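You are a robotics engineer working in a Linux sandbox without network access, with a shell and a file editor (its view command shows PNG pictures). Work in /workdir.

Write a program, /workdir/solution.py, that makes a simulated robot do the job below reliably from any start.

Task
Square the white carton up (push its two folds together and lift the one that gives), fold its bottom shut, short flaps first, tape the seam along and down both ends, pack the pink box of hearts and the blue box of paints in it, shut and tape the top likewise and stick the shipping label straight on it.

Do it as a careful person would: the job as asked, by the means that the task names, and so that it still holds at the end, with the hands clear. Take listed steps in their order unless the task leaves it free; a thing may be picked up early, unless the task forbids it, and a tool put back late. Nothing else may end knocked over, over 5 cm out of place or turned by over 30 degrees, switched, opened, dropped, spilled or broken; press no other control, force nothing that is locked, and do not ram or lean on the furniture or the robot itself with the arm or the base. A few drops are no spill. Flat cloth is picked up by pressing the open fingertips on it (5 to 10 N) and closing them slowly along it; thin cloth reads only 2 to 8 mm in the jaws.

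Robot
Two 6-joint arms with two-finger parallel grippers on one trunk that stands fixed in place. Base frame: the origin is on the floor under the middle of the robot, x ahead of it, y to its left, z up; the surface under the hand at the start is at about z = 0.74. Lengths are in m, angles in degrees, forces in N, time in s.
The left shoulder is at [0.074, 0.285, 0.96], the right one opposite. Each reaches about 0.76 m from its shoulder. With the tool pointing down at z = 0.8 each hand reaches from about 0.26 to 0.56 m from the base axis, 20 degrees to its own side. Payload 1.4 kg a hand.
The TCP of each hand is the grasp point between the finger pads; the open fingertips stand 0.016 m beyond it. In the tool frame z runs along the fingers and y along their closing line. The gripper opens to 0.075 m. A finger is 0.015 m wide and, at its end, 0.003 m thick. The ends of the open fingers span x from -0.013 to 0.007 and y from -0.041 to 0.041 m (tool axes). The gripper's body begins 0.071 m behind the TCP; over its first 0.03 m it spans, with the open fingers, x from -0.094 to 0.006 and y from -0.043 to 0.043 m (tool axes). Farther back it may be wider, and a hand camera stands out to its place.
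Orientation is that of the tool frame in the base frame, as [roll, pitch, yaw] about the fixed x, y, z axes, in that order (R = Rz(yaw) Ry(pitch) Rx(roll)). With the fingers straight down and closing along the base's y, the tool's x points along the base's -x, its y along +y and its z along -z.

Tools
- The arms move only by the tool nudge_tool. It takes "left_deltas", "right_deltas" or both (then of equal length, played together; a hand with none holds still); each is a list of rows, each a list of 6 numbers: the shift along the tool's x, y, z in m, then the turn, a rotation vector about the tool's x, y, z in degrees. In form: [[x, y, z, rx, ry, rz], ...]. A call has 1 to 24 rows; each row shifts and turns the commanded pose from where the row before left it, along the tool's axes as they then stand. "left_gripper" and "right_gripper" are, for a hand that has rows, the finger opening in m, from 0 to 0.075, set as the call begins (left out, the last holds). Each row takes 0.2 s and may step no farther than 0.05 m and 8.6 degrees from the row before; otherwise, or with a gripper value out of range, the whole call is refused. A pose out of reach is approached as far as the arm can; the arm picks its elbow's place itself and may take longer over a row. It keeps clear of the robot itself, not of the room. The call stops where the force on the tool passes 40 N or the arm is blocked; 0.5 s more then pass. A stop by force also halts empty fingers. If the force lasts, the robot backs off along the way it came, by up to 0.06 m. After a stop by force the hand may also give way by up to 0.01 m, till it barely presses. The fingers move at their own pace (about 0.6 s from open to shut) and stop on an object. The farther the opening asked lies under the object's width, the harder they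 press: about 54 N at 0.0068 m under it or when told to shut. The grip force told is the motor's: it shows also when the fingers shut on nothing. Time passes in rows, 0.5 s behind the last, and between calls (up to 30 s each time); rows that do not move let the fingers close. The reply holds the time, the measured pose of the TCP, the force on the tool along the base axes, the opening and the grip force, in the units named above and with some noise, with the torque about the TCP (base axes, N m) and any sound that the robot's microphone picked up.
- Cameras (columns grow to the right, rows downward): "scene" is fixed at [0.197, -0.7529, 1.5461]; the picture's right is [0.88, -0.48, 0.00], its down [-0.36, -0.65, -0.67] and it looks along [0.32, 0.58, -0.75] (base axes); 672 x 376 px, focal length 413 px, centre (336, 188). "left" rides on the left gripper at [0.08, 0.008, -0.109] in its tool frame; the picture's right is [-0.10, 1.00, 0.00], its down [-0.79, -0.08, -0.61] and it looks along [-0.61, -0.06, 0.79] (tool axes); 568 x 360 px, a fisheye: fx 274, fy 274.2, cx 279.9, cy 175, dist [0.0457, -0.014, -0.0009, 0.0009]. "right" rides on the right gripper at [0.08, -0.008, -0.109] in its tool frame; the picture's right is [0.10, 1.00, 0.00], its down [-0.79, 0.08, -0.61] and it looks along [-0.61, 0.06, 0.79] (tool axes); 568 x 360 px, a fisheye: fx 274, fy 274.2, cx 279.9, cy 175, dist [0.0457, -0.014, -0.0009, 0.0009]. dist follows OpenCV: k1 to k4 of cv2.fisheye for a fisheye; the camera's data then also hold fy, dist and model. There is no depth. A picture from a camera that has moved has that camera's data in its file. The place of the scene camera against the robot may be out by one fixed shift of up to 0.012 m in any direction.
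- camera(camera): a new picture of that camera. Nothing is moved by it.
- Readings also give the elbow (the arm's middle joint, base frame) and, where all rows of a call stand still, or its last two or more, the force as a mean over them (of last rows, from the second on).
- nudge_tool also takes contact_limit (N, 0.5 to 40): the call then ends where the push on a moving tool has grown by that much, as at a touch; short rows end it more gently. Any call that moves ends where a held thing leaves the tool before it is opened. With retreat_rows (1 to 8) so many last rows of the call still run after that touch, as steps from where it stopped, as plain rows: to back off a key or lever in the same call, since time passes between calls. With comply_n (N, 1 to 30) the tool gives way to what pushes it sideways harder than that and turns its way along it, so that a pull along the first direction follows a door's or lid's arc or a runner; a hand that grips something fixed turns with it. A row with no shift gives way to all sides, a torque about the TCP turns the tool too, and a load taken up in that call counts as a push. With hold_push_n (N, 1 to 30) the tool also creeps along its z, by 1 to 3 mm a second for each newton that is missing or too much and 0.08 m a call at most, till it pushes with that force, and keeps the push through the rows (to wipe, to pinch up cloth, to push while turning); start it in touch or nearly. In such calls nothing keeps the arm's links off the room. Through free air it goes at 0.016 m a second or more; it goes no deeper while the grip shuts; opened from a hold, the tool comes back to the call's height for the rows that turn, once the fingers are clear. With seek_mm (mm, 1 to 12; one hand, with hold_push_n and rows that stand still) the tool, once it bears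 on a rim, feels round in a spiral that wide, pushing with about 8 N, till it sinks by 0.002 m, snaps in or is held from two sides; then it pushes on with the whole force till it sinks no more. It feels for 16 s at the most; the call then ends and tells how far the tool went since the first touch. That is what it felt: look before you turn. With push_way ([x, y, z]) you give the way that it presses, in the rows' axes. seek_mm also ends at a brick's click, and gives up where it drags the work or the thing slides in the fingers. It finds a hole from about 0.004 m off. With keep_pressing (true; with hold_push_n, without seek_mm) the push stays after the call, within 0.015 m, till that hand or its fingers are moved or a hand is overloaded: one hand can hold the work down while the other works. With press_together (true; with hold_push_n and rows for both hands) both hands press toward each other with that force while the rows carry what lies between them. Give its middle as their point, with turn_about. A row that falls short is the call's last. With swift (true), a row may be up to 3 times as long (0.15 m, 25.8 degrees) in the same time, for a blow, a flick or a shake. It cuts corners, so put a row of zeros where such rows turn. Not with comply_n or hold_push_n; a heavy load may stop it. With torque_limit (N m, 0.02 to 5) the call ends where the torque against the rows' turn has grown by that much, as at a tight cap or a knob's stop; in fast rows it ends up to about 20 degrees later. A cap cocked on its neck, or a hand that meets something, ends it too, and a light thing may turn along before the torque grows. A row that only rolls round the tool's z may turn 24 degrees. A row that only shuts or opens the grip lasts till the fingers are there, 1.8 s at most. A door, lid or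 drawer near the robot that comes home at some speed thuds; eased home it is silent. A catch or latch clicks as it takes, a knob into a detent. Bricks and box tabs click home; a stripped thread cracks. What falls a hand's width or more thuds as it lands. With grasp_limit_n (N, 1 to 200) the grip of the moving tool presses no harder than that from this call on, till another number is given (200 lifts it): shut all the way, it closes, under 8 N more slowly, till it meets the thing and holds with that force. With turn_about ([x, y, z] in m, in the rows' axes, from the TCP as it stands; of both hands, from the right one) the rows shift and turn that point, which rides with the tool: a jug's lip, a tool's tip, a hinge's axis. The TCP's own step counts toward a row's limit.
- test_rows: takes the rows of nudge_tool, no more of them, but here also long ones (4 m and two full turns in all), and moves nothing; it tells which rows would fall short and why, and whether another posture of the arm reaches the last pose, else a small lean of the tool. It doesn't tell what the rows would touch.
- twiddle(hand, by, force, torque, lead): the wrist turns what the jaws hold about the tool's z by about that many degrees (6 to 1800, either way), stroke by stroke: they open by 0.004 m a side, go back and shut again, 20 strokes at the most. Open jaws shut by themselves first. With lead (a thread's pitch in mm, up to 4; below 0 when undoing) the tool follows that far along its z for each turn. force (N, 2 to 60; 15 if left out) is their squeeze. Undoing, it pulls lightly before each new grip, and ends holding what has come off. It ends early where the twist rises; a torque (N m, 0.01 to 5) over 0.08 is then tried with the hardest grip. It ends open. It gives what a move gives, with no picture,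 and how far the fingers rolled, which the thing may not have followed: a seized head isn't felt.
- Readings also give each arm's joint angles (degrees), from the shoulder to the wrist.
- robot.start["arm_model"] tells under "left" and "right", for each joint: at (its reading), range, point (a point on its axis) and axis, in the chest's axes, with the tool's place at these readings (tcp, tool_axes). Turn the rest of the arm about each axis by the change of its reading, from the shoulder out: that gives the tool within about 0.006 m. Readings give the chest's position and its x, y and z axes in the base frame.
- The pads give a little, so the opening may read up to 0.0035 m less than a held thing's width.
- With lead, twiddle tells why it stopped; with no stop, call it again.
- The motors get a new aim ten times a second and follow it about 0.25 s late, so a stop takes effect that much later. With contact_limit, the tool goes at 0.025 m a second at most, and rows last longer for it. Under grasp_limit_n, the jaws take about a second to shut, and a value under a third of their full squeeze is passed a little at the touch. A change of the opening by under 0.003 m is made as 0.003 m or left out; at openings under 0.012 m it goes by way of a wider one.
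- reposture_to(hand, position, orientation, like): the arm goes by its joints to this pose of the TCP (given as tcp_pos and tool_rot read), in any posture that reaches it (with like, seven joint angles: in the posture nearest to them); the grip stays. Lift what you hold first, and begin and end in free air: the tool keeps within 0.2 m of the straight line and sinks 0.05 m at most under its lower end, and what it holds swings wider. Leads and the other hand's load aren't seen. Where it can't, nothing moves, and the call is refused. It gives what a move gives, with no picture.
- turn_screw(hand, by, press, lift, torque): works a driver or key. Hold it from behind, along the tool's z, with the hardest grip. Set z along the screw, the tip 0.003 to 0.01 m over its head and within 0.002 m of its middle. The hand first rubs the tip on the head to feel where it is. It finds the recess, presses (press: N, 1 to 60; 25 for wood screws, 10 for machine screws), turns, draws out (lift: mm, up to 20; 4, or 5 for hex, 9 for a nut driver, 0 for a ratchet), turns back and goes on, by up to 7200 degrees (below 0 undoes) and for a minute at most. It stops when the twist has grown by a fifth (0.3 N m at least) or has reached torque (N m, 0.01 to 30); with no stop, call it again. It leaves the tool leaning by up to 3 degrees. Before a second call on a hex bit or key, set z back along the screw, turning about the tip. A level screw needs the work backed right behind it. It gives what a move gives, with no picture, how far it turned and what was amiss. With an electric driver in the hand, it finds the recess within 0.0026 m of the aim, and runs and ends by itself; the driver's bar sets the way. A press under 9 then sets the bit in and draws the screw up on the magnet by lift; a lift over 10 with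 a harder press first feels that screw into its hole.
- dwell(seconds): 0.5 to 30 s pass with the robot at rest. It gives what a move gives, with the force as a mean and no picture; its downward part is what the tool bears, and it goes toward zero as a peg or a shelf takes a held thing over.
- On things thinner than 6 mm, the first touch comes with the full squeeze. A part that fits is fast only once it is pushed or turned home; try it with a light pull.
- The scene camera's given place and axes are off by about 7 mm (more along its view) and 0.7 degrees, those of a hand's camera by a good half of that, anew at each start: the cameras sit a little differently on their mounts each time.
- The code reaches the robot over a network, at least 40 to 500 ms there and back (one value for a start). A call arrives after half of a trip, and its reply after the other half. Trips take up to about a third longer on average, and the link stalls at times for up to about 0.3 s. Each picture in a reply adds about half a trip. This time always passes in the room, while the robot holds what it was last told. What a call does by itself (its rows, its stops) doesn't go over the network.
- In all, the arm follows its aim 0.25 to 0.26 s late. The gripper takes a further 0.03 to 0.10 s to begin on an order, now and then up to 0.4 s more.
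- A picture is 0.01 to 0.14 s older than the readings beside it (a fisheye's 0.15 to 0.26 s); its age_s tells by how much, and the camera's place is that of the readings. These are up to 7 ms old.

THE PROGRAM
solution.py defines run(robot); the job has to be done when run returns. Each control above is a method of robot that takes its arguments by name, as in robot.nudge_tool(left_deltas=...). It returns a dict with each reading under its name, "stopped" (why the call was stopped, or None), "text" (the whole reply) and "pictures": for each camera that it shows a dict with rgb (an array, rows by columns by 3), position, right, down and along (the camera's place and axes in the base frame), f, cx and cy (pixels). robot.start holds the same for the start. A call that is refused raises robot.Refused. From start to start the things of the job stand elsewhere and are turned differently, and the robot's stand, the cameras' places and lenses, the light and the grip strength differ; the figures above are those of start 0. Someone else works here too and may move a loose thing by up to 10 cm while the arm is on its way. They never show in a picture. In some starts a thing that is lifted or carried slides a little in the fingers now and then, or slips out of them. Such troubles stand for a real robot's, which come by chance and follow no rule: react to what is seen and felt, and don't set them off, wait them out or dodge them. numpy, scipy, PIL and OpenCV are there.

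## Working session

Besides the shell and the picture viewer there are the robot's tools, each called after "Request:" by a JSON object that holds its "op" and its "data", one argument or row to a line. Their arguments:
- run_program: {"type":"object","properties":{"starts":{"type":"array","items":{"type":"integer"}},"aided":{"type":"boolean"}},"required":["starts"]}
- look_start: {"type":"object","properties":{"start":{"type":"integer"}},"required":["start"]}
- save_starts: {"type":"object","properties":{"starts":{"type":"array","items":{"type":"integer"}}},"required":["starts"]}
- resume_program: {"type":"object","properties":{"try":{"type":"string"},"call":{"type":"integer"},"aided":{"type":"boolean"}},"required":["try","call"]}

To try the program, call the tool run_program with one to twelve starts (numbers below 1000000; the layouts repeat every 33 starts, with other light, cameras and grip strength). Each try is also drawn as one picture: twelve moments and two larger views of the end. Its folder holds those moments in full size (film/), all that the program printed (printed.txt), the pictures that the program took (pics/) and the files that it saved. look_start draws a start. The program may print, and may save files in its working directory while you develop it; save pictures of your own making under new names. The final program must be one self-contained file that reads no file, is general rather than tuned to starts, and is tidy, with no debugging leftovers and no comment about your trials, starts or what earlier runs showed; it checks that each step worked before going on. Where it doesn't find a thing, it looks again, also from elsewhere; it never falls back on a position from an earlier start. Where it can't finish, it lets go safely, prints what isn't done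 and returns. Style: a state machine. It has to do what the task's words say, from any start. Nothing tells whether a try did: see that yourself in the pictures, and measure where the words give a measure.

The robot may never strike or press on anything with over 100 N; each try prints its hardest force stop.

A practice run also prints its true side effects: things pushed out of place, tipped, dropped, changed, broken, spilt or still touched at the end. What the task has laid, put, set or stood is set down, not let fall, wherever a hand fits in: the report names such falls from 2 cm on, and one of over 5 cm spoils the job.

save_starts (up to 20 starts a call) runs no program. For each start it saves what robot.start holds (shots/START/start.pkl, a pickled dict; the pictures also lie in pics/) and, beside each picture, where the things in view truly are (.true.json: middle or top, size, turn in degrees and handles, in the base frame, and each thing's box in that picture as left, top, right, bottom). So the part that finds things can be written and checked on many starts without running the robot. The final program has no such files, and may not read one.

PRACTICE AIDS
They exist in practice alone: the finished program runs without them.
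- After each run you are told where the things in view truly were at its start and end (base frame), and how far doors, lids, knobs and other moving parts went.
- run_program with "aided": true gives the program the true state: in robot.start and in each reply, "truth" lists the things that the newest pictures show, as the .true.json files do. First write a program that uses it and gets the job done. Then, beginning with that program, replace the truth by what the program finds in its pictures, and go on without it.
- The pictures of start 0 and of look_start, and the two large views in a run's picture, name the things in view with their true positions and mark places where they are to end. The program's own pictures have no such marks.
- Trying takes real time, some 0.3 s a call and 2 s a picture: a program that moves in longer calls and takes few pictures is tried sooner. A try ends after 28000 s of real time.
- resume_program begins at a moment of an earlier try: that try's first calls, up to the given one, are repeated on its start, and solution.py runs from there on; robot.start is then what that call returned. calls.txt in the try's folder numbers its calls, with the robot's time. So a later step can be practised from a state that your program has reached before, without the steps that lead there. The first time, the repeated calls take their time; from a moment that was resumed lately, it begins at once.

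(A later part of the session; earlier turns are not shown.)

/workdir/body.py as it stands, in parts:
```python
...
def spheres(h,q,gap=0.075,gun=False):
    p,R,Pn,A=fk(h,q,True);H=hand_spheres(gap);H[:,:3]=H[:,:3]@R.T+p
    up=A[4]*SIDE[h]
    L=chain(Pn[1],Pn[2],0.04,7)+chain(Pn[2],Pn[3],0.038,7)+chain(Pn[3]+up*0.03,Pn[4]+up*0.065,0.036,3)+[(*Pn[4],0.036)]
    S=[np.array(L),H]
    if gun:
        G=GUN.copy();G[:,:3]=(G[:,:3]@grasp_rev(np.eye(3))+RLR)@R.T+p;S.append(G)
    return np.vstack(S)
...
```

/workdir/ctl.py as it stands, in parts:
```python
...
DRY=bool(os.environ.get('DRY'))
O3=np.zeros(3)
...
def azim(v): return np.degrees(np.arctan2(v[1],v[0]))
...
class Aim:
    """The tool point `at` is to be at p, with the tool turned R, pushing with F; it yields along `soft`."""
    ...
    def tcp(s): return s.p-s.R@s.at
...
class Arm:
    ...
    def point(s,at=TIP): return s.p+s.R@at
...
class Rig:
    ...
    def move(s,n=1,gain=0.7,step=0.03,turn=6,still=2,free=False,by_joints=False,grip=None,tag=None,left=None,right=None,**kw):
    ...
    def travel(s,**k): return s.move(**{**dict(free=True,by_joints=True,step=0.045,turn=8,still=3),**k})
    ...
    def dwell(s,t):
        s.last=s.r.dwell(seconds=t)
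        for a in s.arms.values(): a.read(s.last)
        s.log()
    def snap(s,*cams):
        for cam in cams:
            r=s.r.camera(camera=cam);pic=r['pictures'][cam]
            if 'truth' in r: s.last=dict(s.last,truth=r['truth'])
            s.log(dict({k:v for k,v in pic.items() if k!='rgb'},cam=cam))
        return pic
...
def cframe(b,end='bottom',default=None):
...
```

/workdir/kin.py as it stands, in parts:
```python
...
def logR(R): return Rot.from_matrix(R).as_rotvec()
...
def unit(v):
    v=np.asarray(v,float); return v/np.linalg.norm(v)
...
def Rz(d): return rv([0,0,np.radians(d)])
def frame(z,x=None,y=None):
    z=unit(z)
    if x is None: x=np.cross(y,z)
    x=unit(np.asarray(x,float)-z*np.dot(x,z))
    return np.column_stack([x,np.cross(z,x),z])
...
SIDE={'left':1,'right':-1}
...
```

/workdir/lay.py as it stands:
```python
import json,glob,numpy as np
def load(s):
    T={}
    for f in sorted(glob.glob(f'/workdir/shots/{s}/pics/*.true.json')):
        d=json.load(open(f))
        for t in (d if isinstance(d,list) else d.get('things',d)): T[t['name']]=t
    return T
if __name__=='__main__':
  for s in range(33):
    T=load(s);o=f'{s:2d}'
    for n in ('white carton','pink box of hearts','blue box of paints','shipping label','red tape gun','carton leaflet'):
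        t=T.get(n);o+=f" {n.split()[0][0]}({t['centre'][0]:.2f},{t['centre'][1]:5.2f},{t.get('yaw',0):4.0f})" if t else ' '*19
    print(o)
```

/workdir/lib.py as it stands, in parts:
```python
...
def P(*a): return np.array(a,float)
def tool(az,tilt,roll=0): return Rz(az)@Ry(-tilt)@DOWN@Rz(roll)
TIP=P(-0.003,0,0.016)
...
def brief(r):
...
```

Request:
{"op": "resume_program", "data": {
  "try": "050_start18",
  "call": 202,
  "aided": true
}}

```text
start 18: the program crashed; ended at 445 s after 34 calls; force stops 0; side effects: none; picture: runs/051_start18/film.png
truly, at the start (base frame, m): white carton middle [0.378, -0.111, 0.742], turned -94.0 degrees; pink box of hearts middle [0.339, 0.121, 0.76], turned 117.0 degrees; white carton inside top [0.334, -0.108, 0.813], turned -94.0 degrees; blue box of paints middle [0.488, 0.243, 0.757], turned -82.0 degrees; shipping label middle [0.629, 0.124, 0.815], turned -79.0 degrees; white carton front bottom flap middle [0.292, -0.105, 0.742], turned to 0.0 degrees (shut 90.0, open 0.0); white carton left bottom flap middle [0.298, -0.076, 0.748], turned to 0.0 degrees (shut 90.0, open 0.0); white carton back bottom flap middle [0.283, -0.245, 0.751], turned to 0.0 degrees (shut 90.0, open 0.0); white carton left wall middle [0.38, -0.081, 0.748], turned to 2.0 degrees (shut 90.0, open 0.0); white carton back wall middle [0.37, -0.25, 0.751], turned to 178.0 degrees (shut 90.0, open 0.0); white carton right bottom flap middle [0.285, -0.275, 0.744], turned to -0.0 degrees (shut 90.0, open 0.0); white carton right wall middle [0.368, -0.281, 0.744], turned to 2.0 degrees (shut 90.0, open 0.0); white carton left top flap middle [0.463, -0.086, 0.748], turned to 0.0 degrees (shut 90.0, open 0.0); white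 carton front top flap middle [0.465, -0.116, 0.742], turned to 0.0 degrees (shut 90.0, open 0.0); white carton back top flap middle [0.456, -0.256, 0.751], turned to 0.0 degrees (shut 90.0, open 0.0); red tape gun middle [0.455, -0.464, 0.769], turned 21.0 degrees
truly, at the end (base frame, m): white carton middle [0.346, -0.021, 0.861], turned -85.0 degrees; pink box of hearts middle [0.337, 0.122, 0.76], turned 117.0 degrees; white carton inside top [0.417, -0.015, 0.906], turned -85.0 degrees; blue box of paints middle [0.488, 0.243, 0.757], turned -82.0 degrees; shipping label middle [0.63, 0.124, 0.815], turned -79.0 degrees; white carton left bottom flap middle [0.41, 0.049, 0.908], turned to 89.8 degrees (shut 90.0, open 0.0); white carton left wall middle [0.408, 0.085, 0.861], turned to 88.2 degrees (shut 90.0, open 0.0); white carton front bottom flap middle [0.381, -0.018, 0.912], turned to 90.2 degrees (shut 90.0, open 0.0); white carton back bottom flap middle [0.453, -0.016, 0.912], turned to 89.8 degrees (shut 90.0, open 0.0); red tape gun middle [0.37, -0.473, 0.769], turned 65.0 degrees; white carton left top flap middle [0.408, 0.084, 0.779], turned to 1.4 degrees (shut 90.0, open 0.0); white carton back wall middle [0.489, -0.012, 0.861], turned to 91.8 degrees (shut 90.0, open 0.0); white carton right bottom flap middle [0.424, -0.083, 0.908], turned to 89.8 degrees (shut 90.0, open 0.0); white carton front top flap middle [0.345, -0.021, 0.775], turned to -0.1 degrees (shut 90.0, open 0.0); white carton right wall middle [0.427, -0.118, 0.861], turned to 88.2 degrees (shut 90.0, open 0.0); white carton right top flap middle [0.426, -0.118, 0.779], turned to -0.0 degrees (shut 90.0, open 0.0)
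truly, parts that move: white carton front bottom flap turns from 90 (shut) to 0 (open) degrees: 0 at the start, 0 to 90.3 on the way, 90.2 at the end; white carton left bottom flap turns from 90 (shut) to 0 (open) degrees: 0 at the start, 0 to 89.8 on the way, 89.8 at the end; white carton back bottom flap turns from 90 (shut) to 0 (open) degrees: 0 at the start, 0 to 90.3 on the way, 89.8 at the end; white carton left wall turns from 90 (shut) to 0 (open) degrees: 2 at the start, 2 to 88.2 on the way, 88.2 at the end; white carton back wall turns from 90 (shut) to 0 (open) degrees: 178 at the start, 91.8 to 178 on the way, 91.8 at the end; white carton right bottom flap turns from 90 (shut) to 0 (open) degrees: -0 at the start, -0 to 90 on the way, 89.8 at the end; white carton right wall turns from 90 (shut) to 0 (open) degrees: 2 at the start, 2 to 88.2 on the way, 88.2 at the end; white carton left top flap turns from 90 (shut) to 0 (open) degrees: 0 at the start, 0 to 4.1 on the way, 1.4 at the end
.0014595607377302783 [ 0.0015 -0.0019  0.0017]
#211 lift l e[0 -1 -1] 0d F[2 -7 0] r e[7 0 4] 2d F[-2 5 1] BW=92 Bb=90 Fb=90 Rb=90 |[0.347, -0.109, 0.897] y-79 t90
#213 turned l e[11 -11 34] 7d F[-1 -6 -5] r e[-8 2 0] 2d F[1 7 -1] BW=92 Bb=90 Fb=90 |[0.34, -0.04, 0.867] y-101 t90
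#215 low l e[22 -20 102] 18d F[-3 -8 -15] r e[-12 -7 -8] 4d F[2 9 -1] BW=92 Bb=90 Fb=90 Rb=90 Bt=5 Ft=-3 |[0.344, -0.048, 0.861] y-101 t90
#216 down l e[30 -21 120] 22d F[-3 -9 -18] r e[-5 -6 2] 2d F[3 10 -4] BW=92 Bb=90 Fb=90 Rb=90 Bt=11 Ft=-7 |[0.351, -0.049, 0.861] y-101 t90
#217 ease l e[21 -28 117] 21d F[-4 2 -19] r e[0 -1 -1] 1d F[0 0 1] BW=92 Bb=90 Fb=90 Rb=90 Bt=4 |[0.342, -0.047, 0.862] y-101 t90
#218 off l e[-4 -1 -1] 1d F[0 0 0] r e[-2 -1 -3] 0d F[0 0 0] BW=92 Bb=90 Fb=90 Rb=90 |[0.34, -0.048, 0.861] y-100 t90
#220 pre l e[-5 1 -4] 1d F[0 0 0] r e[-2 0 -2] 1d F[-1 0 1] BW=92 Bb=90 Fb=90 |[0.34, -0.048, 0.861] y-100 t90
#222 near l e[-3 3 -2] 1d F[1 -2 -1] r e[4 0 2] 1d F[0 0 1] BW=92 Bb=90 Fb=90 |[0.34, -0.048, 0.861] y-100 t90
#223 touch l e[2 1 2] 0d F[1 -5 0] r e[0 1 2] 1d F[1 3 0] BW=92 Bb=90 Fb=90 Lt=4 |[0.361, -0.055, 0.861] y-93 t90
#224 clamp l e[1 0 2] 1d F[1 -8 -1] r e[1 2 3] 1d F[1 6 0] BW=92 Bb=90 Fb=90 Lt=4 |[0.361, -0.055, 0.862] y-93 t90
w -0.0007188503227814197 [0.0008 0.0009 0.0025]
#225 lift l e[-5 -2 -5] 1d F[0 -5 1] r e[6 0 7] 2d F[-2 5 1] BW=92 Bb=90 Fb=90 Lt=2 |[0.371, -0.062, 0.884] y-86 t100
#227 turned l e[-1 -3 -1] 0d F[1 -5 1] r e[3 -1 1] 1d F[0 6 0] BW=92 Bb=90 Fb=90
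#229 low l e[1 -2 -3] 1d F[0 -5 1] r e[0 0 0] 1d F[0 6 1] BW=92 Bb=90 Fb=90 |[0.343, -0.023, 0.861] y-86 t90
#230 down l e[2 -1 -2] 0d F[0 -7 0] r e[11 3 11] 3d F[0 7 -2] BW=92 Bb=90 Fb=90 Lt=2 |[0.346, -0.021, 0.861] y-85 t90
#231 ease l e[0 -2 -1] 0d F[0 1 1] r e[0 1 0] 0d F[0 0 0] BW=92 Bb=90 Fb=90 |[0.346, -0.021, 0.861] y-85 t90
#232 off l e[-3 -1 -1] 1d F[0 0 0] r e[-1 -1 -2] 1d F[0 0 1] BW=92 Bb=90 Fb=90 |[0.346, -0.021, 0.861] y-85 t90
white carton [0.346, -0.021, 0.861] -85.0 None
pink box of hearts [0.337, 0.122, 0.76] 117.0 None
Traceback (most recent call last):
  File "solution.py", line 36, in run
    for n,t in truth(b.last).items(): print(n,t['centre'],t['yaw'],t.get('now'))
                                              ~^^^^^^^^^^
KeyError: 'centre'
```

```bash
cd /workdir; ./pr 1 14; ./lp 9 -c 3 -s 0.9
```

```text
[ 0.4 -0.1 0.912] -85.9958270592906
#206 pre l e[-4 2 -2] 1d F[1 -1 0] r e[-1 -1 -3] 1d F[0 0 1] BW=92 Bb=90 Fb=90 Rb=90 |[0.328, -0.103, 0.861] y-86 t90
#208 near l e[-3 2 -4] 1d F[2 -2 -1] r e[2 -1 0] 1d F[0 1 -1] BW=92 Bb=90 Fb=90 Rb=90 |[0.328, -0.103, 0.861] y-86 t90
#209 touch l e[0 -3 1] 1d F[-1 -1 1] r e[1 -2 2] 1d F[1 5 -2] BW=92 Bb=90 Fb=90 Rb=90 |[0.343, -0.109, 0.861] y-82 t90
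#210 clamp l e[0 -3 1] 1d F[0 -5 1] r e[3 0 2] 1d F[-1 6 0] BW=92 Bb=90 Fb=90 Rb=90 |[0.343, -0.108, 0.862] y-82 t90
w -0.0014595607377302783 [ 0.0015 -0.0019 0.0017]
#211 lift l e[0 -1 -1] 0d F[2 -7 0] r e[7 0 4] 2d F[-2 5 1] BW=92 Bb=90 Fb=90 Rb=90 |[0.347, -0.109, 0.897] y-79 t90
#213 turned l e[11 -11 34] 7d F[-1 -6 -5] r e[-8 2 0] 2d F[1 7 -1] BW=92 Bb=90 Fb=90 |[0.34, -0.04, 0.867] y-101 t90
#215 low l e[22 -20 102] 18d F[-3 -8 -15] r e[-12 -7 -8] 4d F[2 9 -1] BW=92 Bb=90 Fb=90 Rb=90 Bt=5 Ft=-3 |[0.344, -0.048, 0.861] y-101 t90
#216 down l e[30 -21 120] 22d F[-3 -9 -18] r e[-5 -6 2] 2d F[3 10 -4] BW=92 Bb=90 Fb=90 Rb=90 Bt=11 Ft=-7 |[0.351, -0.049, 0.861] y-101 t90
#217 ease l e[21 -28 117] 21d F[-4 2 -19] r e[0 -1 -1] 1d F[0 0 1] BW=92 Bb=90 Fb=90 Rb=90 Bt=4 |[0.342, -0.047, 0.862] y-101 t90
#218 off l e[-4 -1 -1] 1d F[0 0 0] r e[-2 -1 -3] 0d F[0 0 0] BW=92 Bb=90 Fb=90 Rb=90 |[0.34, -0.048, 0.861] y-100 t90
#220 pre l e[-5 1 -4] 1d F[0 0 0] r e[-2 0 -2] 1d F[-1 0 1] BW=92 Bb=90 Fb=90 |[0.34, -0.048, 0.861] y-100 t90
#222 near l e[-3 3 -2] 1d F[1 -2 -1] r e[4 0 2] 1d F[0 0 1] BW=92 Bb=90 Fb=90 |[0.34, -0.048, 0.861] y-100 t90
```

View /workdir/v/m.png

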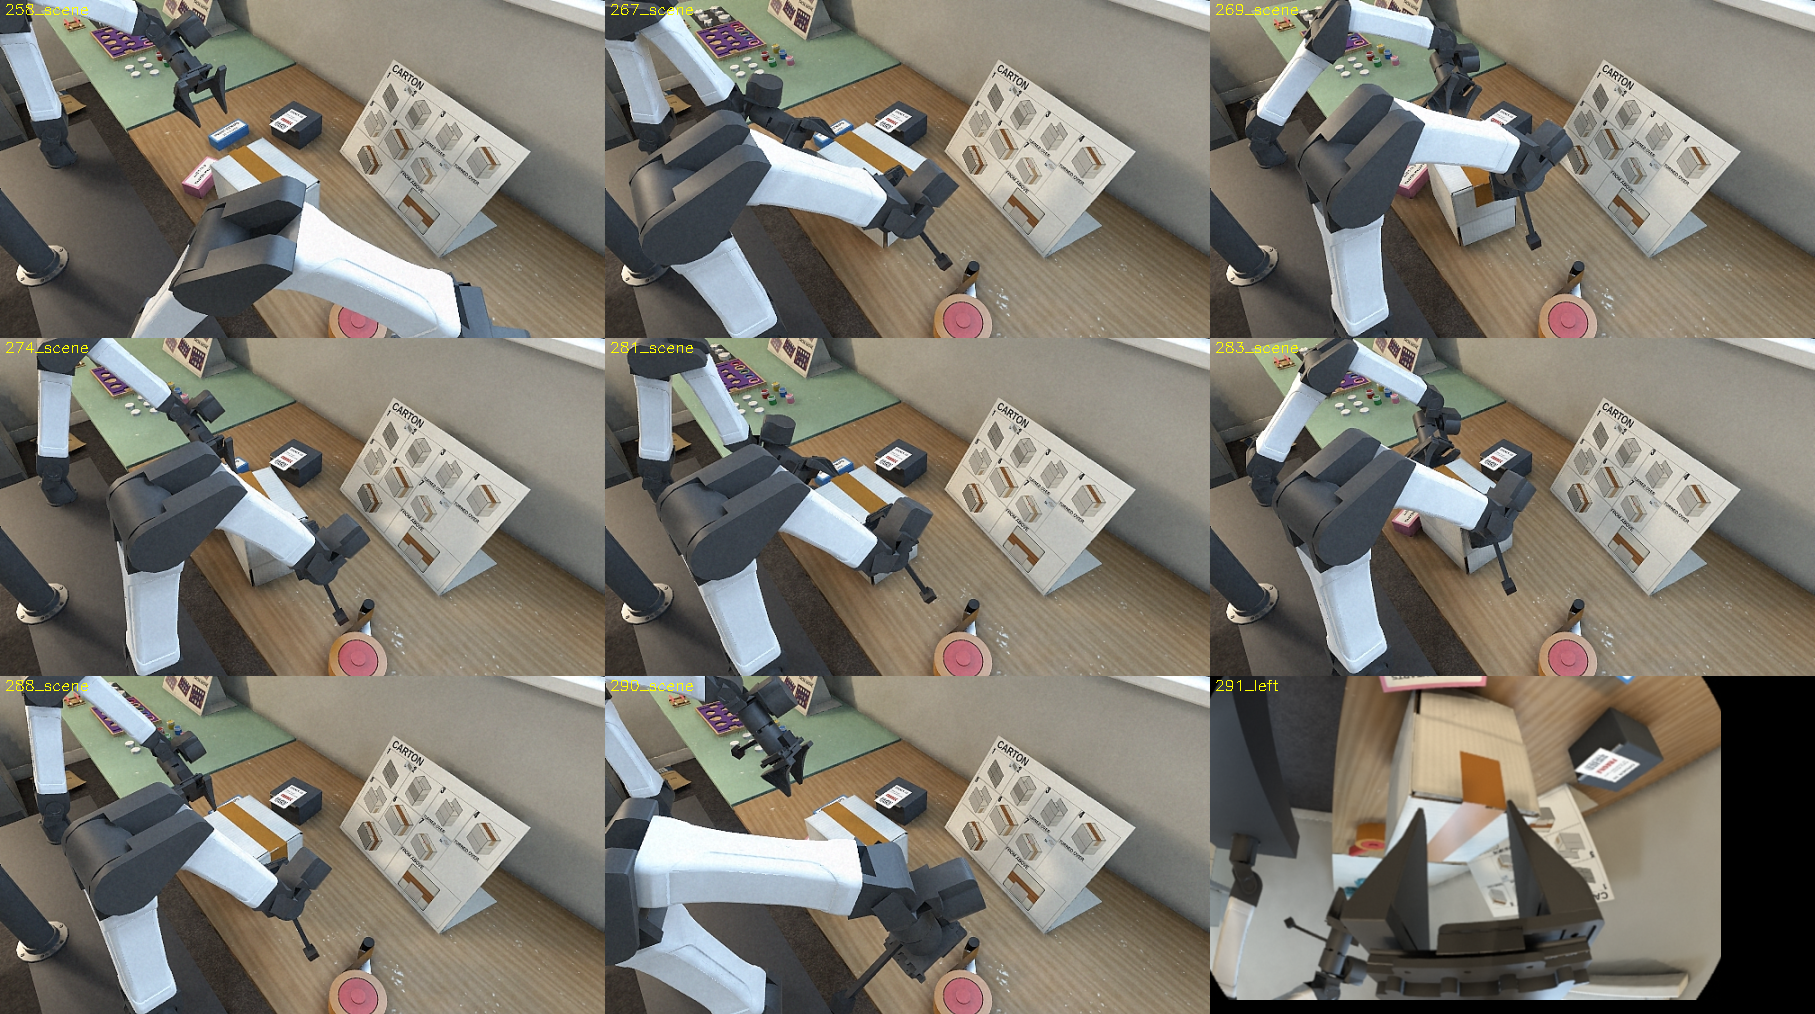

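```bash
cd /workdir
cat > t1.py <<'E'
from body import *
U=P(0,-1,0)
def aim(h,m,u,th,beta,roll):
    v=np.cross(Z,u);e=v*np.cos(np.radians(th))-Z*np.sin(np.radians(th));b=np.radians(beta);n=u*SIDE[h]
    return Aim(m-n*0.104,frame(n*np.cos(b)+e*np.sin(b),x=e*np.cos(b)-n*np.sin(b))@Rz(roll*-SIDE[h]))
for h in SIDE:
  res=[]
  for beta in (20,25,30,35,40):
   for roll in (-30,0,30,60):
    for th0 in range(20,65,5):
      M=[];C=[];W=[]
      for m0,m1,top in ((P(.36,-.08,.855),P(.44,-.04,.85),.91),(P(.425,-.04,.81),P(.39,-.02,.815),.865)):
        for t,z in [(0,m0[2])]+[(t,top) for t in np.linspace(0,1,5)]+[(1,m1[2])]:
            m=(m0*(1-t)+m1*t)*[1,1,0]+Z*z
            a=aim(h,m,U,th0+80*t,beta,roll);q,mm=ik(h,a.tcp(),a.R);M.append(mm)
            S=spheres(h,q,0.0);C.append((S[:,2]-S[:,3]).min()-0.74)
      res.append((round(min(min(M),min(C)*1000)),round(min(M)),round(min(C)*1000),beta,roll,th0))
  print(h,sorted(res)[::-1][:8])
E
python3 t1.py
```

```text
left [(16, 16, 33, 25, 0, 40), (15, 15, 43, 30, 0, 40), (15, 15, 18, 25, -30, 45), (14, 14, 52, 35, 0, 35), (14, 14, 32, 25, 0, 45), (14, 14, 24, 40, 30, 30), (14, 14, 23, 20, 0, 45), (14, 14, 21, 35, 30, 35)]
right [(9, 9, 32, 25, 0, 30), (7, 7, 11, 30, 30, 30), (7, 7, 9, 30, 30, 25), (6, 6, 45, 30, 0, 30), (5, 5, 18, 35, 30, 30), (4, 7, 4, 25, 30, 30), (4, 4, 15, 35, 30, 25), (3, 11, 3, 25, 30, 25)]
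```

```bash
cd /workdir; cat > t1.py <<'E'
from body import *
U=P(0,-1,0)
def aim(h,m,u,th,beta,roll):
    v=np.cross(Z,u);e=v*np.cos(np.radians(th))-Z*np.sin(np.radians(th));b=np.radians(beta);n=u*SIDE[h]
    return Aim(m-n*0.104,frame(n*np.cos(b)+e*np.sin(b),x=e*np.cos(b)-n*np.sin(b))@Rz(roll*-SIDE[h]))
for h in SIDE:
  a,b=aim(h,O3,U,50,30,0),aim(h,O3,U,50,30,10);print('roll twist',np.degrees(logR(b.R@a.R.T))[1])
  res=[]
  for beta in (30,35,40,45):
   for dth in (20,35,50,65):
    for th0 in range(30,80,10):
     for r0 in (-90,-60,-45,-30,-15,0,20):
      dr=(85-dth)/np.cos(np.radians(beta))
      M=[];C=[];W=[]
      for m0,m1,top in ((P(.36,-.08,.855),P(.44,-.04,.85),.91),(P(.425,-.04,.81),P(.39,-.02,.815),.865)):
        for t,z in [(0,m0[2])]+[(t,top) for t in np.linspace(0,1,3)]+[(1,m1[2])]:
            m=(m0*(1-t)+m1*t)*[1,1,0]+Z*z
            a=aim(h,m,U,th0+dth*t,beta,r0+dr*t);q,mm=ik(h,a.tcp(),a.R);M.append(mm)
            if mm<8: break
            S=spheres(h,q,0.0);C.append((S[:,2]-S[:,3]).min()-0.74);W.append((((a.p-S[:,:3])@U*SIDE[h]-S[:,3])[np.linalg.norm(S[:,:3]-a.p,axis=1)>0.06]).min())
      if min(M)>8: res.append((round(min(min(M),min(C)*1000,min(W)*1500)),round(min(M)),round(min(C)*1000),round(min(W)*1000),'|',beta,th0,dth,r0,round(dr)))
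  print(h,*sorted(res)[::-1][:6],sep='\n')
E
python3 t1.py
```

```text
roll twist 8.660254037844386
left
(29, 29, 34, 19, '|', 30, 70, 20, 20, 75)
(29, 29, 29, 19, '|', 30, 60, 35, 20, 58)
(29, 29, 29, 19, '|', 30, 60, 20, 20, 75)
(28, 30, 50, 19, '|', 30, 70, 20, -15, 75)
(28, 29, 40, 19, '|', 30, 70, 20, 0, 75)
(27, 27, 50, 19, '|', 30, 70, 35, -15, 58)
roll twist 8.660254037844386
right
(27, 27, 34, 19, '|', 30, 70, 20, 20, 75)
(26, 26, 29, 19, '|', 30, 60, 35, 20, 58)
(26, 26, 29, 19, '|', 30, 60, 20, 20, 75)
(23, 23, 25, 19, '|', 30, 50, 35, 20, 58)
(23, 23, 25, 19, '|', 30, 50, 20, 20, 75)
(20, 32, 47, 13, '|', 35, 70, 20, 20, 79)
```

```bash
cd /workdir; cat > solution.py <<'E'
import sys; sys.path.insert(0,'/workdir')
from ctl import *
def clamp(m,u,t,out=0.0,F=0):
    v=np.cross(Z,u);o={};b=np.radians(30);a=np.radians(62+28*t)
    for h in SIDE:
        n=u*SIDE[h];e=v*np.cos(a)-Z*np.sin(a)
        R=frame(n*np.cos(b)+e*np.sin(b),x=e*np.cos(b)-n*np.sin(b))@Rz(-SIDE[h]*(-12+176*t))
        o[h]=Aim(m-n*(0.104+out),R,TIP,n*F+Z*0.35*(F>0))
    return o
def ways(*a): return {h:[x[h] for x in a] for h in SIDE}
def flip(b,m,u,m2,u2,top):
    b.travel(**clamp(m+Z*0.03,u,0,0.05),grip={'left':0.0,'right':0.0},tag='pre')
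    b.move(2,**clamp(m,u,0,0.015),tag='near')
    b.move(**clamp(m,u,0,0.0,3),gain=0,tag='touch')
    b.move(**clamp(m,u,0,0.0,8),gain=0,tag='clamp')
    pl,pr=b.left.point(),b.right.point();w=np.linalg.norm(pl-pr)/2-0.104;print('w',w,(pl+pr)/2-m)
    mid=lambda t: (m*(1-t)+m2*t)*[1,1,0]+Z*top
    b.move(**clamp(mid(0),u,0,w,8),gain=0,tag='lift');b.snap('scene')
    for T in np.linspace(0,1,21)[1:].reshape(4,5):
        b.move(**ways(*[clamp(mid(t),unit(u*(1-t)+u2*t),t,w,8) for t in T]),gain=0,tag='turned');b.snap('scene')
    b.move(**clamp(m2+Z*0.015,u2,1,w,8),gain=0,tag='low')
    b.move(**clamp(m2-Z*0.008,u2,1,w,8),gain=0,tag='down')
    b.move(**clamp(m2,u2,1,0.01),free=True,tag='ease')
    b.move(**ways(clamp(m2,u2,1,0.04),clamp(m2+Z*0.05,u2,0.8,0.07)),free=True,tag='off');b.snap('scene')
def run(robot):
    b=Rig(robot,('050_start18',202));r=b.right;l=b.left
    if not DRY: b.snap('scene')
    c,u,v=cframe(b,default=(P(0.40,-0.10,0.914),-86));print(c,azim(u))
    U=P(0,-1,0)
    b.travel(right=Aim(P(0.38,-0.36,0.93),tool(40,45,0)),left=Aim(P(0.40,0.14,0.94),tool(-65,60,0)))
    flip(b,c-Z*0.068,u,P(0.40,-0.05,0.81),U,0.895)
    b.travel(right=Aim(P(0.30,-0.40,0.93),tool(0,20,0)),left=Aim(P(0.36,0.18,0.95),tool(-60,30,0)))
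    b.snap('scene','left')
E
python3 dry.py
```

```text
[ 0.4   -0.1    0.914] -86.0

  File "/workdir/ctl.py", line 122, in travel
    def travel(s,**k): return s.move(**{**dict(free=True,by_joints=True,step=0.045,turn=8,still=3),**k})
                              ~~~~~~^^^^^^^^^^^^^^^^^^^^^^^^^^^^^^^^^^^^^^^^^^^^^^^^^^^^^^^^^^^^^^^^^^^^
  File "/workdir/ctl.py", line 104, in move
    Q={h:[ik(h,*s.arms[h].cmd)[0]]+s.arms[h].commands(paths[h]) for h in ways};poses={h:[] for h in ways}
                                   ~~~~~~~~~~~~~~~~~~^^^^^^^^^^
  File "/workdir/ctl.py", line 50, in commands
    if margin<0: raise RuntimeError(f'!! reach {s.name} {margin:.1f} {q.round()} {a.p.round(3)}')
                 ^^^^^^^^^^^^^^^^^^^^^^^^^^^^^^^^^^^^^^^^^^^^^^^^^^^^^^^^^^^^^^^^^^^^^^^^^^^^^^^^
RuntimeError: !! reach right -0.9 [ -21.   14.  119.   49.   34. -119.] [ 0.402 -0.292  0.886]
```

```bash
cd /workdir; python3 - <<'E'
import sys; sys.path.insert(0,'/workdir')
from body import *
import solution as S
for m,th,out in ((P(.4,-.1,.87),0,.03),(P(.4,-.1,.846),0,0),(P(.4,-.08,.895),0.25,0),(P(.4,-.08,.895),0.5,0),(P(.4,-.08,.895),0.75,0),(P(.40,-.05,.895),1,0),(P(.40,-.05,.81),1,0),(P(.40,-.05,.81),1,0.04)):
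    o=S.clamp(m,Rz(-87)[:,0],th,out);L=[]
    for h,a in o.items():
        q,mm=ik(h,a.tcp(),a.R);s=spheres(h,q,0);L+=[q.round(),round(mm),((s[:,2]-s[:,3]).min()-.74).round(3)]
    print(th,*L)
E
```

```text
0 [ 27.  12. 144. -31.  51. -67.] 31 0.111 [ -15.   19.  123.   42.   26. -139.] -21 0.111
0 [ 32.  20. 142. -39.  55. -64.] 33 0.087 [  -9.   19.  131.   23.   26. -126.] -8 0.087
0.25 [ 24.  13. 129. -11.  47. -22.] 45 0.119 [ -4.  18. 115.  39.  28. -73.] 26 0.119
0.5 [ 20.  20. 121.  -3.  41.  21.] 39 0.147 [ -6.  29. 102.  50.  29. -31.] 27 0.147
0.75 [ 17.  26. 119.  -0.  37.  64.] 35 0.14 [-8. 37. 96. 58. 30.  9.] 28 0.14
1 [ 11.  26. 123.   8.  33. 101.] 17 0.118 [ -5.  37. 102.  54.  31.  59.] 29 0.118
1 [ 11.  42. 124.  -9.  33. 101.] 17 0.033 [ -5.  50. 104.  40.  31.  59.] 29 0.033
1 [  5.  41. 123.   3.  31.  89.] 29 0.033 [-11.  53.  98.  52.  33.  48.] 31 0.033
```

```bash
cd /workdir; sed -i "s/(-12+176\*t)/(-SIDE[h]*25+176*t)/" solution.py; python3 dry.py
```

```text
dry ok
```

Request:
{"op": "resume_program", "data": {
  "try": "050_start18",
  "call": 202,
  "aided": true
}}

```text
start 18: the program ran to its end; ended at 431 s after 26 calls; force stops 0; side effects: none; picture: runs/052_start18/film.png
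truly, at the start (base frame, m): white carton middle [0.378, -0.111, 0.742], turned -94.0 degrees; pink box of hearts middle [0.339, 0.121, 0.76], turned 117.0 degrees; white carton inside top [0.334, -0.108, 0.813], turned -94.0 degrees; blue box of paints middle [0.488, 0.243, 0.757], turned -82.0 degrees; shipping label middle [0.629, 0.124, 0.815], turned -79.0 degrees; white carton front bottom flap middle [0.292, -0.105, 0.742], turned to 0.0 degrees (shut 90.0, open 0.0); white carton left bottom flap middle [0.298, -0.076, 0.748], turned to 0.0 degrees (shut 90.0, open 0.0); white carton back bottom flap middle [0.283, -0.245, 0.751], turned to 0.0 degrees (shut 90.0, open 0.0); white carton left wall middle [0.38, -0.081, 0.748], turned to 2.0 degrees (shut 90.0, open 0.0); white carton back wall middle [0.37, -0.25, 0.751], turned to 178.0 degrees (shut 90.0, open 0.0); white carton right bottom flap middle [0.285, -0.275, 0.744], turned to -0.0 degrees (shut 90.0, open 0.0); white carton right wall middle [0.368, -0.281, 0.744], turned to 2.0 degrees (shut 90.0, open 0.0); white carton left top flap middle [0.463, -0.086, 0.748], turned to 0.0 degrees (shut 90.0, open 0.0); white carton front top flap middle [0.465, -0.116, 0.742], turned to 0.0 degrees (shut 90.0, open 0.0); white carton back top flap middle [0.456, -0.256, 0.751], turned to 0.0 degrees (shut 90.0, open 0.0); red tape gun middle [0.455, -0.464, 0.769], turned 21.0 degrees
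truly, at the end (base frame, m): white carton middle [0.352, -0.045, 0.844], turned 4.0 degrees; pink box of hearts middle [0.339, 0.122, 0.76], turned 117.0 degrees; white carton inside top [0.42, 0.005, 0.841], turned 4.0 degrees; blue box of paints middle [0.488, 0.243, 0.757], turned -82.0 degrees; shipping label middle [0.63, 0.124, 0.815], turned -79.0 degrees; white carton right bottom flap middle [0.423, 0.008, 0.91], turned to 89.8 degrees (shut 90.0, open 0.0); red tape gun middle [0.37, -0.473, 0.769], turned 65.0 degrees; white carton front bottom flap middle [0.384, 0.008, 0.843], turned to 90.2 degrees (shut 90.0, open 0.0); white carton back bottom flap middle [0.456, 0.014, 0.845], turned to 90.1 degrees (shut 90.0, open 0.0); white carton right wall middle [0.427, -0.039, 0.945], turned to 88.1 degrees (shut 90.0, open 0.0); white carton back wall middle [0.495, -0.034, 0.843], turned to 91.9 degrees (shut 90.0, open 0.0); white carton front top flap middle [0.357, -0.131, 0.844], turned to -1.0 degrees (shut 90.0, open 0.0); white carton right top flap middle [0.432, -0.121, 0.945], turned to 0.1 degrees (shut 90.0, open 0.0); white carton left wall middle [0.42, -0.04, 0.742], turned to 88.1 degrees (shut 90.0, open 0.0); white carton back top flap middle [0.5, -0.12, 0.843], turned to 1.9 degrees (shut 90.0, open 0.0); white carton left top flap middle [0.426, -0.122, 0.743], turned to 1.3 degrees (shut 90.0, open 0.0)
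truly, parts that move: white carton front bottom flap turns from 90 (shut) to 0 (open) degrees: 0 at the start, 0 to 90.3 on the way, 90.2 at the end; white carton left bottom flap turns from 90 (shut) to 0 (open) degrees: 0 at the start, 0 to 89.9 on the way, 89.8 at the end; white carton back bottom flap turns from 90 (shut) to 0 (open) degrees: 0 at the start, 0 to 90.1 on the way, 90.1 at the end; white carton left wall turns from 90 (shut) to 0 (open) degrees: 2 at the start, 2 to 88.2 on the way, 88.1 at the end; white carton back wall turns from 90 (shut) to 0 (open) degrees: 178 at the start, 91.8 to 178 on the way, 91.9 at the end; white carton right bottom flap turns from 90 (shut) to 0 (open) degrees: -0 at the start, -0 to 89.9 on the way, 89.8 at the end; white carton right wall turns from 90 (shut) to 0 (open) degrees: 2 at the start, 2 to 88.2 on the way, 88.1 at the end; white carton left top flap turns from 90 (shut) to 0 (open) degrees: 0 at the start, 0 to 1.3 on the way, 1.3 at the end
[ 0.4   -0.1    0.912] -85.9958270592906
#206 pre l e[-3 2 -1] 1d F[1 -1 0] r e[-1 -1 0] 0d F[0 0 0] BW=92 Bb=90 Fb=90 Lb=90 Rb=90 |[0.328, -0.103, 0.861] y-86 t90
#208 near l e[-2 1 -2] 0d F[1 -1 0] r e[2 -1 1] 0d F[0 0 0] BW=92 Bb=90 Fb=90 Lb=90 Rb=90 |[0.328, -0.103, 0.861] y-86 t90
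#209 touch l e[3 -3 2] 1d F[-1 -2 1] r e[0 0 2] 1d F[-1 4 -1] BW=92 Bb=90 Fb=90 Lb=90 Rb=90 |[0.326, -0.109, 0.861] y-83 t90
#210 clamp l e[2 -3 3] 1d F[0 -7 1] r e[2 1 4] 1d F[-1 8 -1] BW=92 Bb=90 Fb=90 Lb=90 Rb=90 |[0.326, -0.109, 0.861] y-83 t90
w -0.0022374088984904728 [ 0.0022 -0.0012  0.0035]
#211 lift l e[8 -9 17] 4d F[-1 -5 1] r e[6 3 5] 2d F[-2 6 1] BW=92 Bb=90 Fb=90 Lb=90 Rb=90 |[0.32, -0.105, 0.861] y-83 t90
#213 turned l e[13 -10 19] 5d F[-2 -5 1] r e[1 1 8] 1d F[0 9 -2] BW=92 Bb=90 Fb=90 Lb=90 Rb=90 |[0.318, -0.092, 0.861] y-86 t90
#215 turned l e[0 -24 21] 7d F[-1 1 0] r e[-6 17 15] 4d F[1 1 0] BW=92 Bb=90 Fb=90 Lb=90 Rb=90 |[0.314, -0.06, 0.861] y-85 t90
#217 turned l e[-3 -19 16] 5d F[0 1 0] r e[-5 14 13] 4d F[0 2 -1] BW=92 Bb=90 Fb=90 Lb=90 Rb=90 |[0.313, -0.052, 0.861] y-85 t90
#219 turned l e[-1 -19 25] 8d F[-1 1 -2] r e[-5 14 11] 4d F[0 1 0] BW=92 Bb=90 Fb=90 Lb=90 Ft=2 |[0.312, -0.043, 0.863] y-83 t90
#221 low l e[1 -18 97] 22d F[0 -3 -17] r e[-3 10 11] 3d F[0 3 -1] BW=92 Bb=90 Fb=90 Lb=90 Rb=90 Bt=4 Ft=-2 |[0.318, -0.043, 0.861] y-82 t90
#222 down l e[3 -17 117] 25d F[0 -4 -20] r e[0 10 12] 3d F[-1 3 -1] BW=92 Bb=90 Fb=90 Lb=90 Rb=90 Bt=6 Ft=-4 |[0.32, -0.043, 0.861] y-82 t90
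#223 ease l e[10 -11 109] 23d F[0 0 -22] r e[3 -1 1] 0d F[0 1 0] BW=92 Bb=90 Fb=90 Lb=90 Rb=90 Bt=12 Ft=-4 |[0.33, -0.033, 0.87] y-81 t91
#224 off l e[-1 -2 1] 1d F[0 1 0] r e[0 0 -3] 0d F[0 0 0] BW=92 Bb=90 Fb=90 Lb=90 Rb=90 Bt=2 |[0.352, -0.045, 0.844] y4 t92
```

```bash
cd /workdir; ./lp 9 -c 3 -s 0.8
```

```text
(no output)
```

View /workdir/v/m.png

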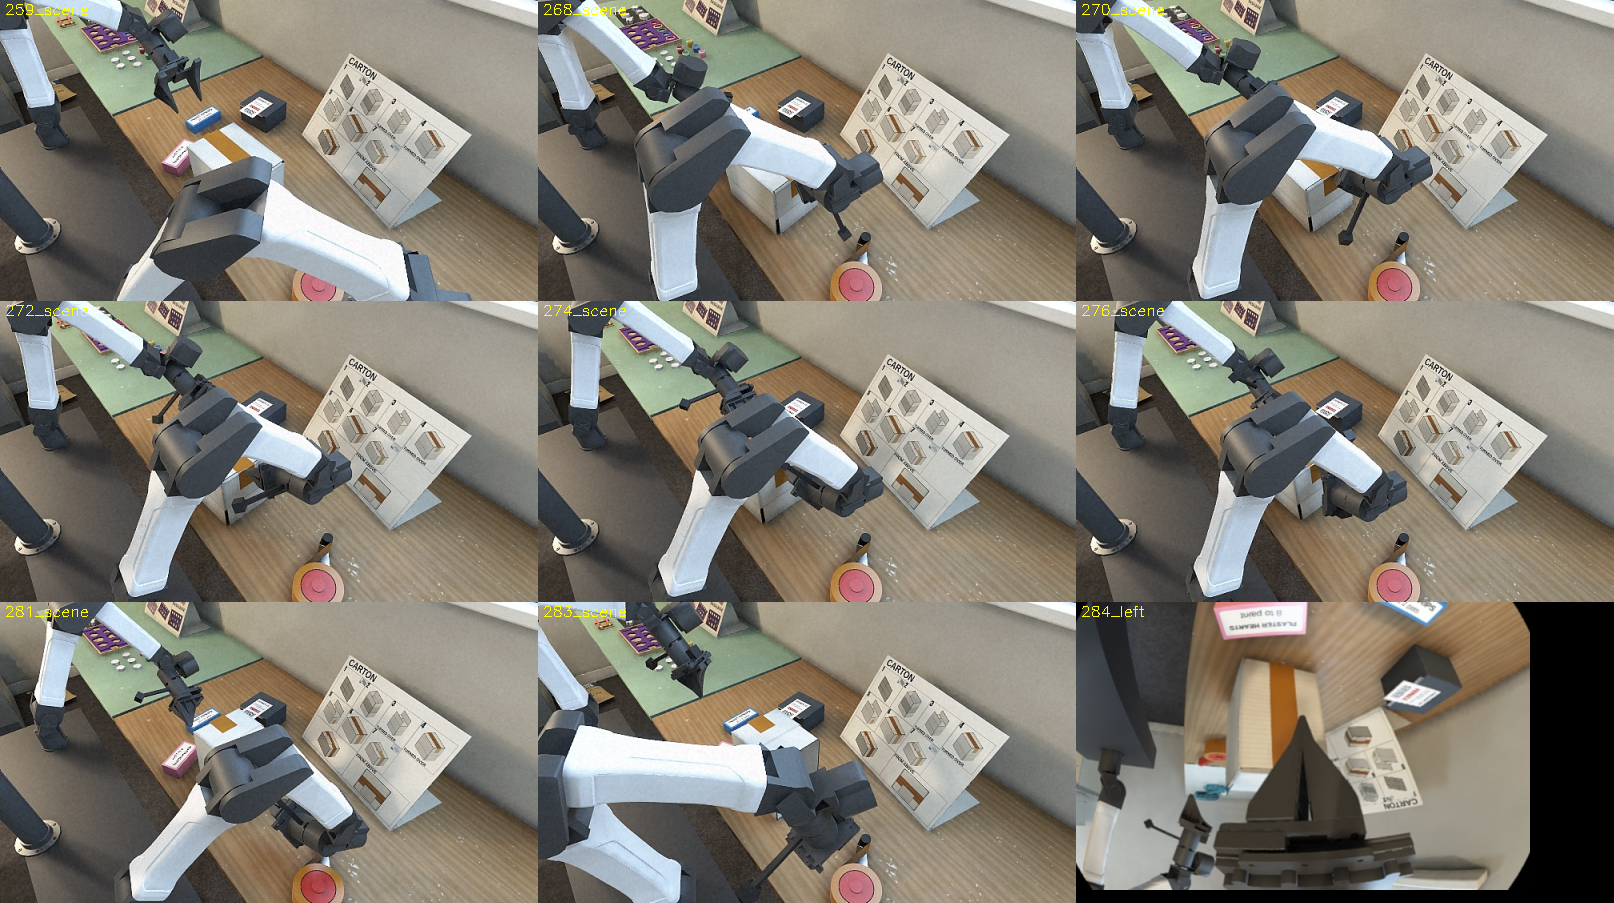

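```bash
cd /workdir; cat > solution.py <<'E'
import sys; sys.path.insert(0,'/workdir')
from ctl import *
def clamp(m,u,th,beta,roll,out=0.0,F=0):
    v=np.cross(Z,u);o={};b=np.radians(beta);a=np.radians(th)
    for h in SIDE:
        n=u*SIDE[h];e=v*np.cos(a)-Z*np.sin(a)
        R=frame(n*np.cos(b)+e*np.sin(b),x=e*np.cos(b)-n*np.sin(b))@Rz(-SIDE[h]*roll)
        o[h]=Aim(m-n*(0.104+out),R,TIP,n*F+Z*0.35*(F>0))
    return o
def run(robot):
    b=Rig(robot,('050_start18',202));r=b.right;l=b.left
    if not DRY: b.snap('scene')
    c,u,v=cframe(b,default=(P(0.40,-0.10,0.914),-86));U=P(0,-1,0)
    m=c-Z*0.05
    b.travel(right=Aim(P(0.38,-0.36,0.93),tool(40,45,0)),left=Aim(P(0.40,0.14,0.94),tool(-65,60,0)))
    k=(80,35,20)
    b.travel(**clamp(m+Z*0.02,u,*k,0.04),grip={'left':0.0,'right':0.0})
    b.move(2,**clamp(m,u,*k,0.01));b.move(**clamp(m,u,*k,0,6),gain=0)
    m=P(0.41,-0.04,0.862);u=U
    b.move(**clamp(m,u,*k,0,6),gain=0,step=0.015,tag='drag')
    for gap,k in ((0,(70,30,0)),(0.04,(70,30,0)),(0,(70,18,0)),(0.04,(70,18,0)),(0,(70,40,0)),(0,(70,30,45)),(0,(70,30,90)),(0,(70,18,90)),(0.02,(70,18,45))):
        b.move(**clamp(m,u,*k,0.02),free=True,grip={'left':gap,'right':gap},still=3)
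        b.move(**clamp(m,u,*k,0.008))
        b.move(**clamp(m,u,*k,0,6),gain=0)
        b.move(**clamp(m+Z*0.025,u,*k,0,6),gain=0,step=0.012,tag=(gap,k));b.dwell(3);print('     after 3s',brief(b.last))
        b.move(**clamp(m-Z*0.003,u,*k,0,6),gain=0)
        b.move(**clamp(m,u,*k,0.02),free=True)
E
python3 dry.py
```

```text
dry ok
```

Request:
{"op": "resume_program", "data": {
  "try": "050_start18",
  "call": 202,
  "aided": true
}}

```text
start 18: the program ran to its end; ended at 523 s after 71 calls; force stops 0; side effects: none; picture: runs/053_start18/film.png
truly, at the start (base frame, m): white carton middle [0.378, -0.111, 0.742], turned -94.0 degrees; pink box of hearts middle [0.339, 0.121, 0.76], turned 117.0 degrees; white carton inside top [0.334, -0.108, 0.813], turned -94.0 degrees; blue box of paints middle [0.488, 0.243, 0.757], turned -82.0 degrees; shipping label middle [0.629, 0.124, 0.815], turned -79.0 degrees; white carton front bottom flap middle [0.292, -0.105, 0.742], turned to 0.0 degrees (shut 90.0, open 0.0); white carton left bottom flap middle [0.298, -0.076, 0.748], turned to 0.0 degrees (shut 90.0, open 0.0); white carton back bottom flap middle [0.283, -0.245, 0.751], turned to 0.0 degrees (shut 90.0, open 0.0); white carton left wall middle [0.38, -0.081, 0.748], turned to 2.0 degrees (shut 90.0, open 0.0); white carton back wall middle [0.37, -0.25, 0.751], turned to 178.0 degrees (shut 90.0, open 0.0); white carton right bottom flap middle [0.285, -0.275, 0.744], turned to -0.0 degrees (shut 90.0, open 0.0); white carton right wall middle [0.368, -0.281, 0.744], turned to 2.0 degrees (shut 90.0, open 0.0); white carton left top flap middle [0.463, -0.086, 0.748], turned to 0.0 degrees (shut 90.0, open 0.0);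 white carton front top flap middle [0.465, -0.116, 0.742], turned to 0.0 degrees (shut 90.0, open 0.0); white carton back top flap middle [0.456, -0.256, 0.751], turned to 0.0 degrees (shut 90.0, open 0.0); red tape gun middle [0.455, -0.464, 0.769], turned 21.0 degrees
truly, at the end (base frame, m): white carton middle [0.33, -0.044, 0.861], turned -85.0 degrees; pink box of hearts middle [0.339, 0.122, 0.76], turned 117.0 degrees; white carton inside top [0.402, -0.037, 0.906], turned -85.0 degrees; shipping label middle [0.63, 0.124, 0.815], turned -79.0 degrees; white carton right wall middle [0.411, -0.141, 0.861], turned to 88.1 degrees (shut 90.0, open 0.0); white carton left wall middle [0.394, 0.062, 0.861], turned to 88.1 degrees (shut 90.0, open 0.0); white carton right bottom flap middle [0.409, -0.105, 0.908], turned to 89.7 degrees (shut 90.0, open 0.0); white carton left bottom flap middle [0.395, 0.026, 0.908], turned to 89.7 degrees (shut 90.0, open 0.0); white carton right top flap middle [0.411, -0.141, 0.779], turned to -0.0 degrees (shut 90.0, open 0.0); white carton left top flap middle [0.394, 0.061, 0.779], turned to 0.9 degrees (shut 90.0, open 0.0); white carton front bottom flap middle [0.366, -0.041, 0.912], turned to 90.0 degrees (shut 90.0, open 0.0); white carton back bottom flap middle [0.438, -0.039, 0.912], turned to 89.4 degrees (shut 90.0, open 0.0); white carton back wall middle [0.474, -0.036, 0.861], turned to 91.9 degrees (shut 90.0, open 0.0); white carton front top flap middle [0.33, -0.044, 0.775], turned to 0.1 degrees (shut 90.0, open 0.0); white carton back top flap middle [0.473, -0.036, 0.775], turned to 1.0 degrees (shut 90.0, open 0.0); label feeder middle [0.662, 0.13, 0.777], turned -79.0 degrees
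truly, parts that move: white carton front bottom flap turns from 90 (shut) to 0 (open) degrees: 0 at the start, 0 to 90.3 on the way, 90 at the end; white carton left bottom flap turns from 90 (shut) to 0 (open) degrees: 0 at the start, 0 to 89.9 on the way, 89.7 at the end; white carton back bottom flap turns from 90 (shut) to 0 (open) degrees: 0 at the start, 0 to 90 on the way, 89.4 at the end; white carton left wall turns from 90 (shut) to 0 (open) degrees: 2 at the start, 2 to 88.2 on the way, 88.1 at the end; white carton back wall turns from 90 (shut) to 0 (open) degrees: 178 at the start, 91.8 to 178 on the way, 91.9 at the end; white carton right bottom flap turns from 90 (shut) to 0 (open) degrees: -0 at the start, -0 to 89.9 on the way, 89.7 at the end; white carton right wall turns from 90 (shut) to 0 (open) degrees: 2 at the start, 2 to 88.2 on the way, 88.1 at the end; white carton left top flap turns from 90 (shut) to 0 (open) degrees: 0 at the start, 0 to 1 on the way, 0.9 at the end
#210 drag l e[2 0 -1] 1d F[-1 -5 3] r e[-1 2 1] 1d F[0 6 0] BW=92 Bb=90 Fb=90 Lb=90 Rb=90 |[0.32, -0.038, 0.861] y-89 t90
#214 (0, (70, 30, 0)) l e[1 -2 0] 0d F[0 -5 1] r e[3 1 3] 1d F[0 6 0] BW=92 Bb=90 Fb=90 Lb=90 Rb=90 |[0.319, -0.042, 0.861] y-87 t90
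     after 3s BW=92 Bb=90 Fb=90 Lb=90 Rb=90 |[0.319, -0.042, 0.861] y-87 t90
#221 (0.04, (70, 30, 0)) l e[0 -2 -1] 1d F[0 -6 0] r e[3 0 2] 1d F[0 6 0] BW=92 Bb=90 Fb=90 Lb=90 Rb=90 |[0.32, -0.043, 0.861] y-87 t90
     after 3s BW=92 Bb=90 Fb=90 Lb=90 Rb=90 |[0.32, -0.043, 0.861] y-87 t90
#228 (0, (70, 18, 0)) l e[-3 -2 0] 1d F[0 -5 0] r e[1 2 1] 1d F[-1 5 0] BW=92 Bb=90 Fb=90 Lb=90 Rb=90 |[0.324, -0.043, 0.884] y-86 t89
     after 3s BW=92 Bb=90 Fb=90 Lb=90 Rb=90 |[0.324, -0.043, 0.884] y-86 t89
#235 (0.04, (70, 18, 0)) l e[-1 -3 1] 1d F[0 -5 0] r e[-2 1 0] 1d F[2 7 0] BW=92 Bb=90 Fb=90 Lb=90 Rb=90 |[0.327, -0.042, 0.887] y-88 t91
     after 3s BW=92 Bb=90 Fb=90 Lb=90 Rb=90 |[0.328, -0.042, 0.888] y-88 t91
#242 (0, (70, 40, 0)) l e[0 -2 -1] 0d F[0 -6 0] r e[1 0 0] 1d F[0 6 -1] BW=92 Bb=90 Fb=90 Lb=90 Rb=90 |[0.328, -0.042, 0.861] y-87 t90
     after 3s BW=92 Bb=90 Fb=90 Lb=90 Rb=90 |[0.328, -0.042, 0.861] y-87 t90
#249 (0, (70, 30, 45)) l e[-4 -1 -1] 1d F[0 -6 0] r e[-1 1 1] 1d F[0 6 -1] BW=92 Bb=90 Fb=90 Lb=90 Rb=90 |[0.327, -0.042, 0.861] y-87 t90
     after 3s BW=92 Bb=90 Fb=90 Lb=90 Rb=90 |[0.327, -0.042, 0.861] y-87 t90
#256 (0, (70, 30, 90)) l e[0 -2 0] 1d F[0 -4 1] r e[2 2 1] 1d F[0 6 0] BW=92 Bb=90 Fb=90 Lb=90 Rb=90 |[0.328, -0.042, 0.861] y-87 t90
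     after 3s BW=92 Bb=90 Fb=90 Lb=90 Rb=90 |[0.328, -0.042, 0.861] y-87 t90
#263 (0, (70, 18, 90)) l e[-2 -3 3] 1d F[0 -3 1] r e[-1 2 -2] 1d F[1 5 1] BW=92 Bb=90 Fb=90 Lb=90 Rb=90 |[0.331, -0.042, 0.887] y-87 t90
     after 3s BW=92 Bb=90 Fb=90 Lb=90 Rb=90 |[0.331, -0.042, 0.887] y-87 t90
#270 (0.02, (70, 18, 45)) l e[-7 0 -3] 2d F[1 -7 1] r e[0 0 -1] 0d F[0 6 0] BW=92 Bb=90 Fb=90 Lb=90 Rb=90 |[0.329, -0.045, 0.884] y-85 t92
     after 3s BW=92 Bb=89 Fb=90 Lb=90 Rb=90 |[0.329, -0.045, 0.885] y-84 t92
```

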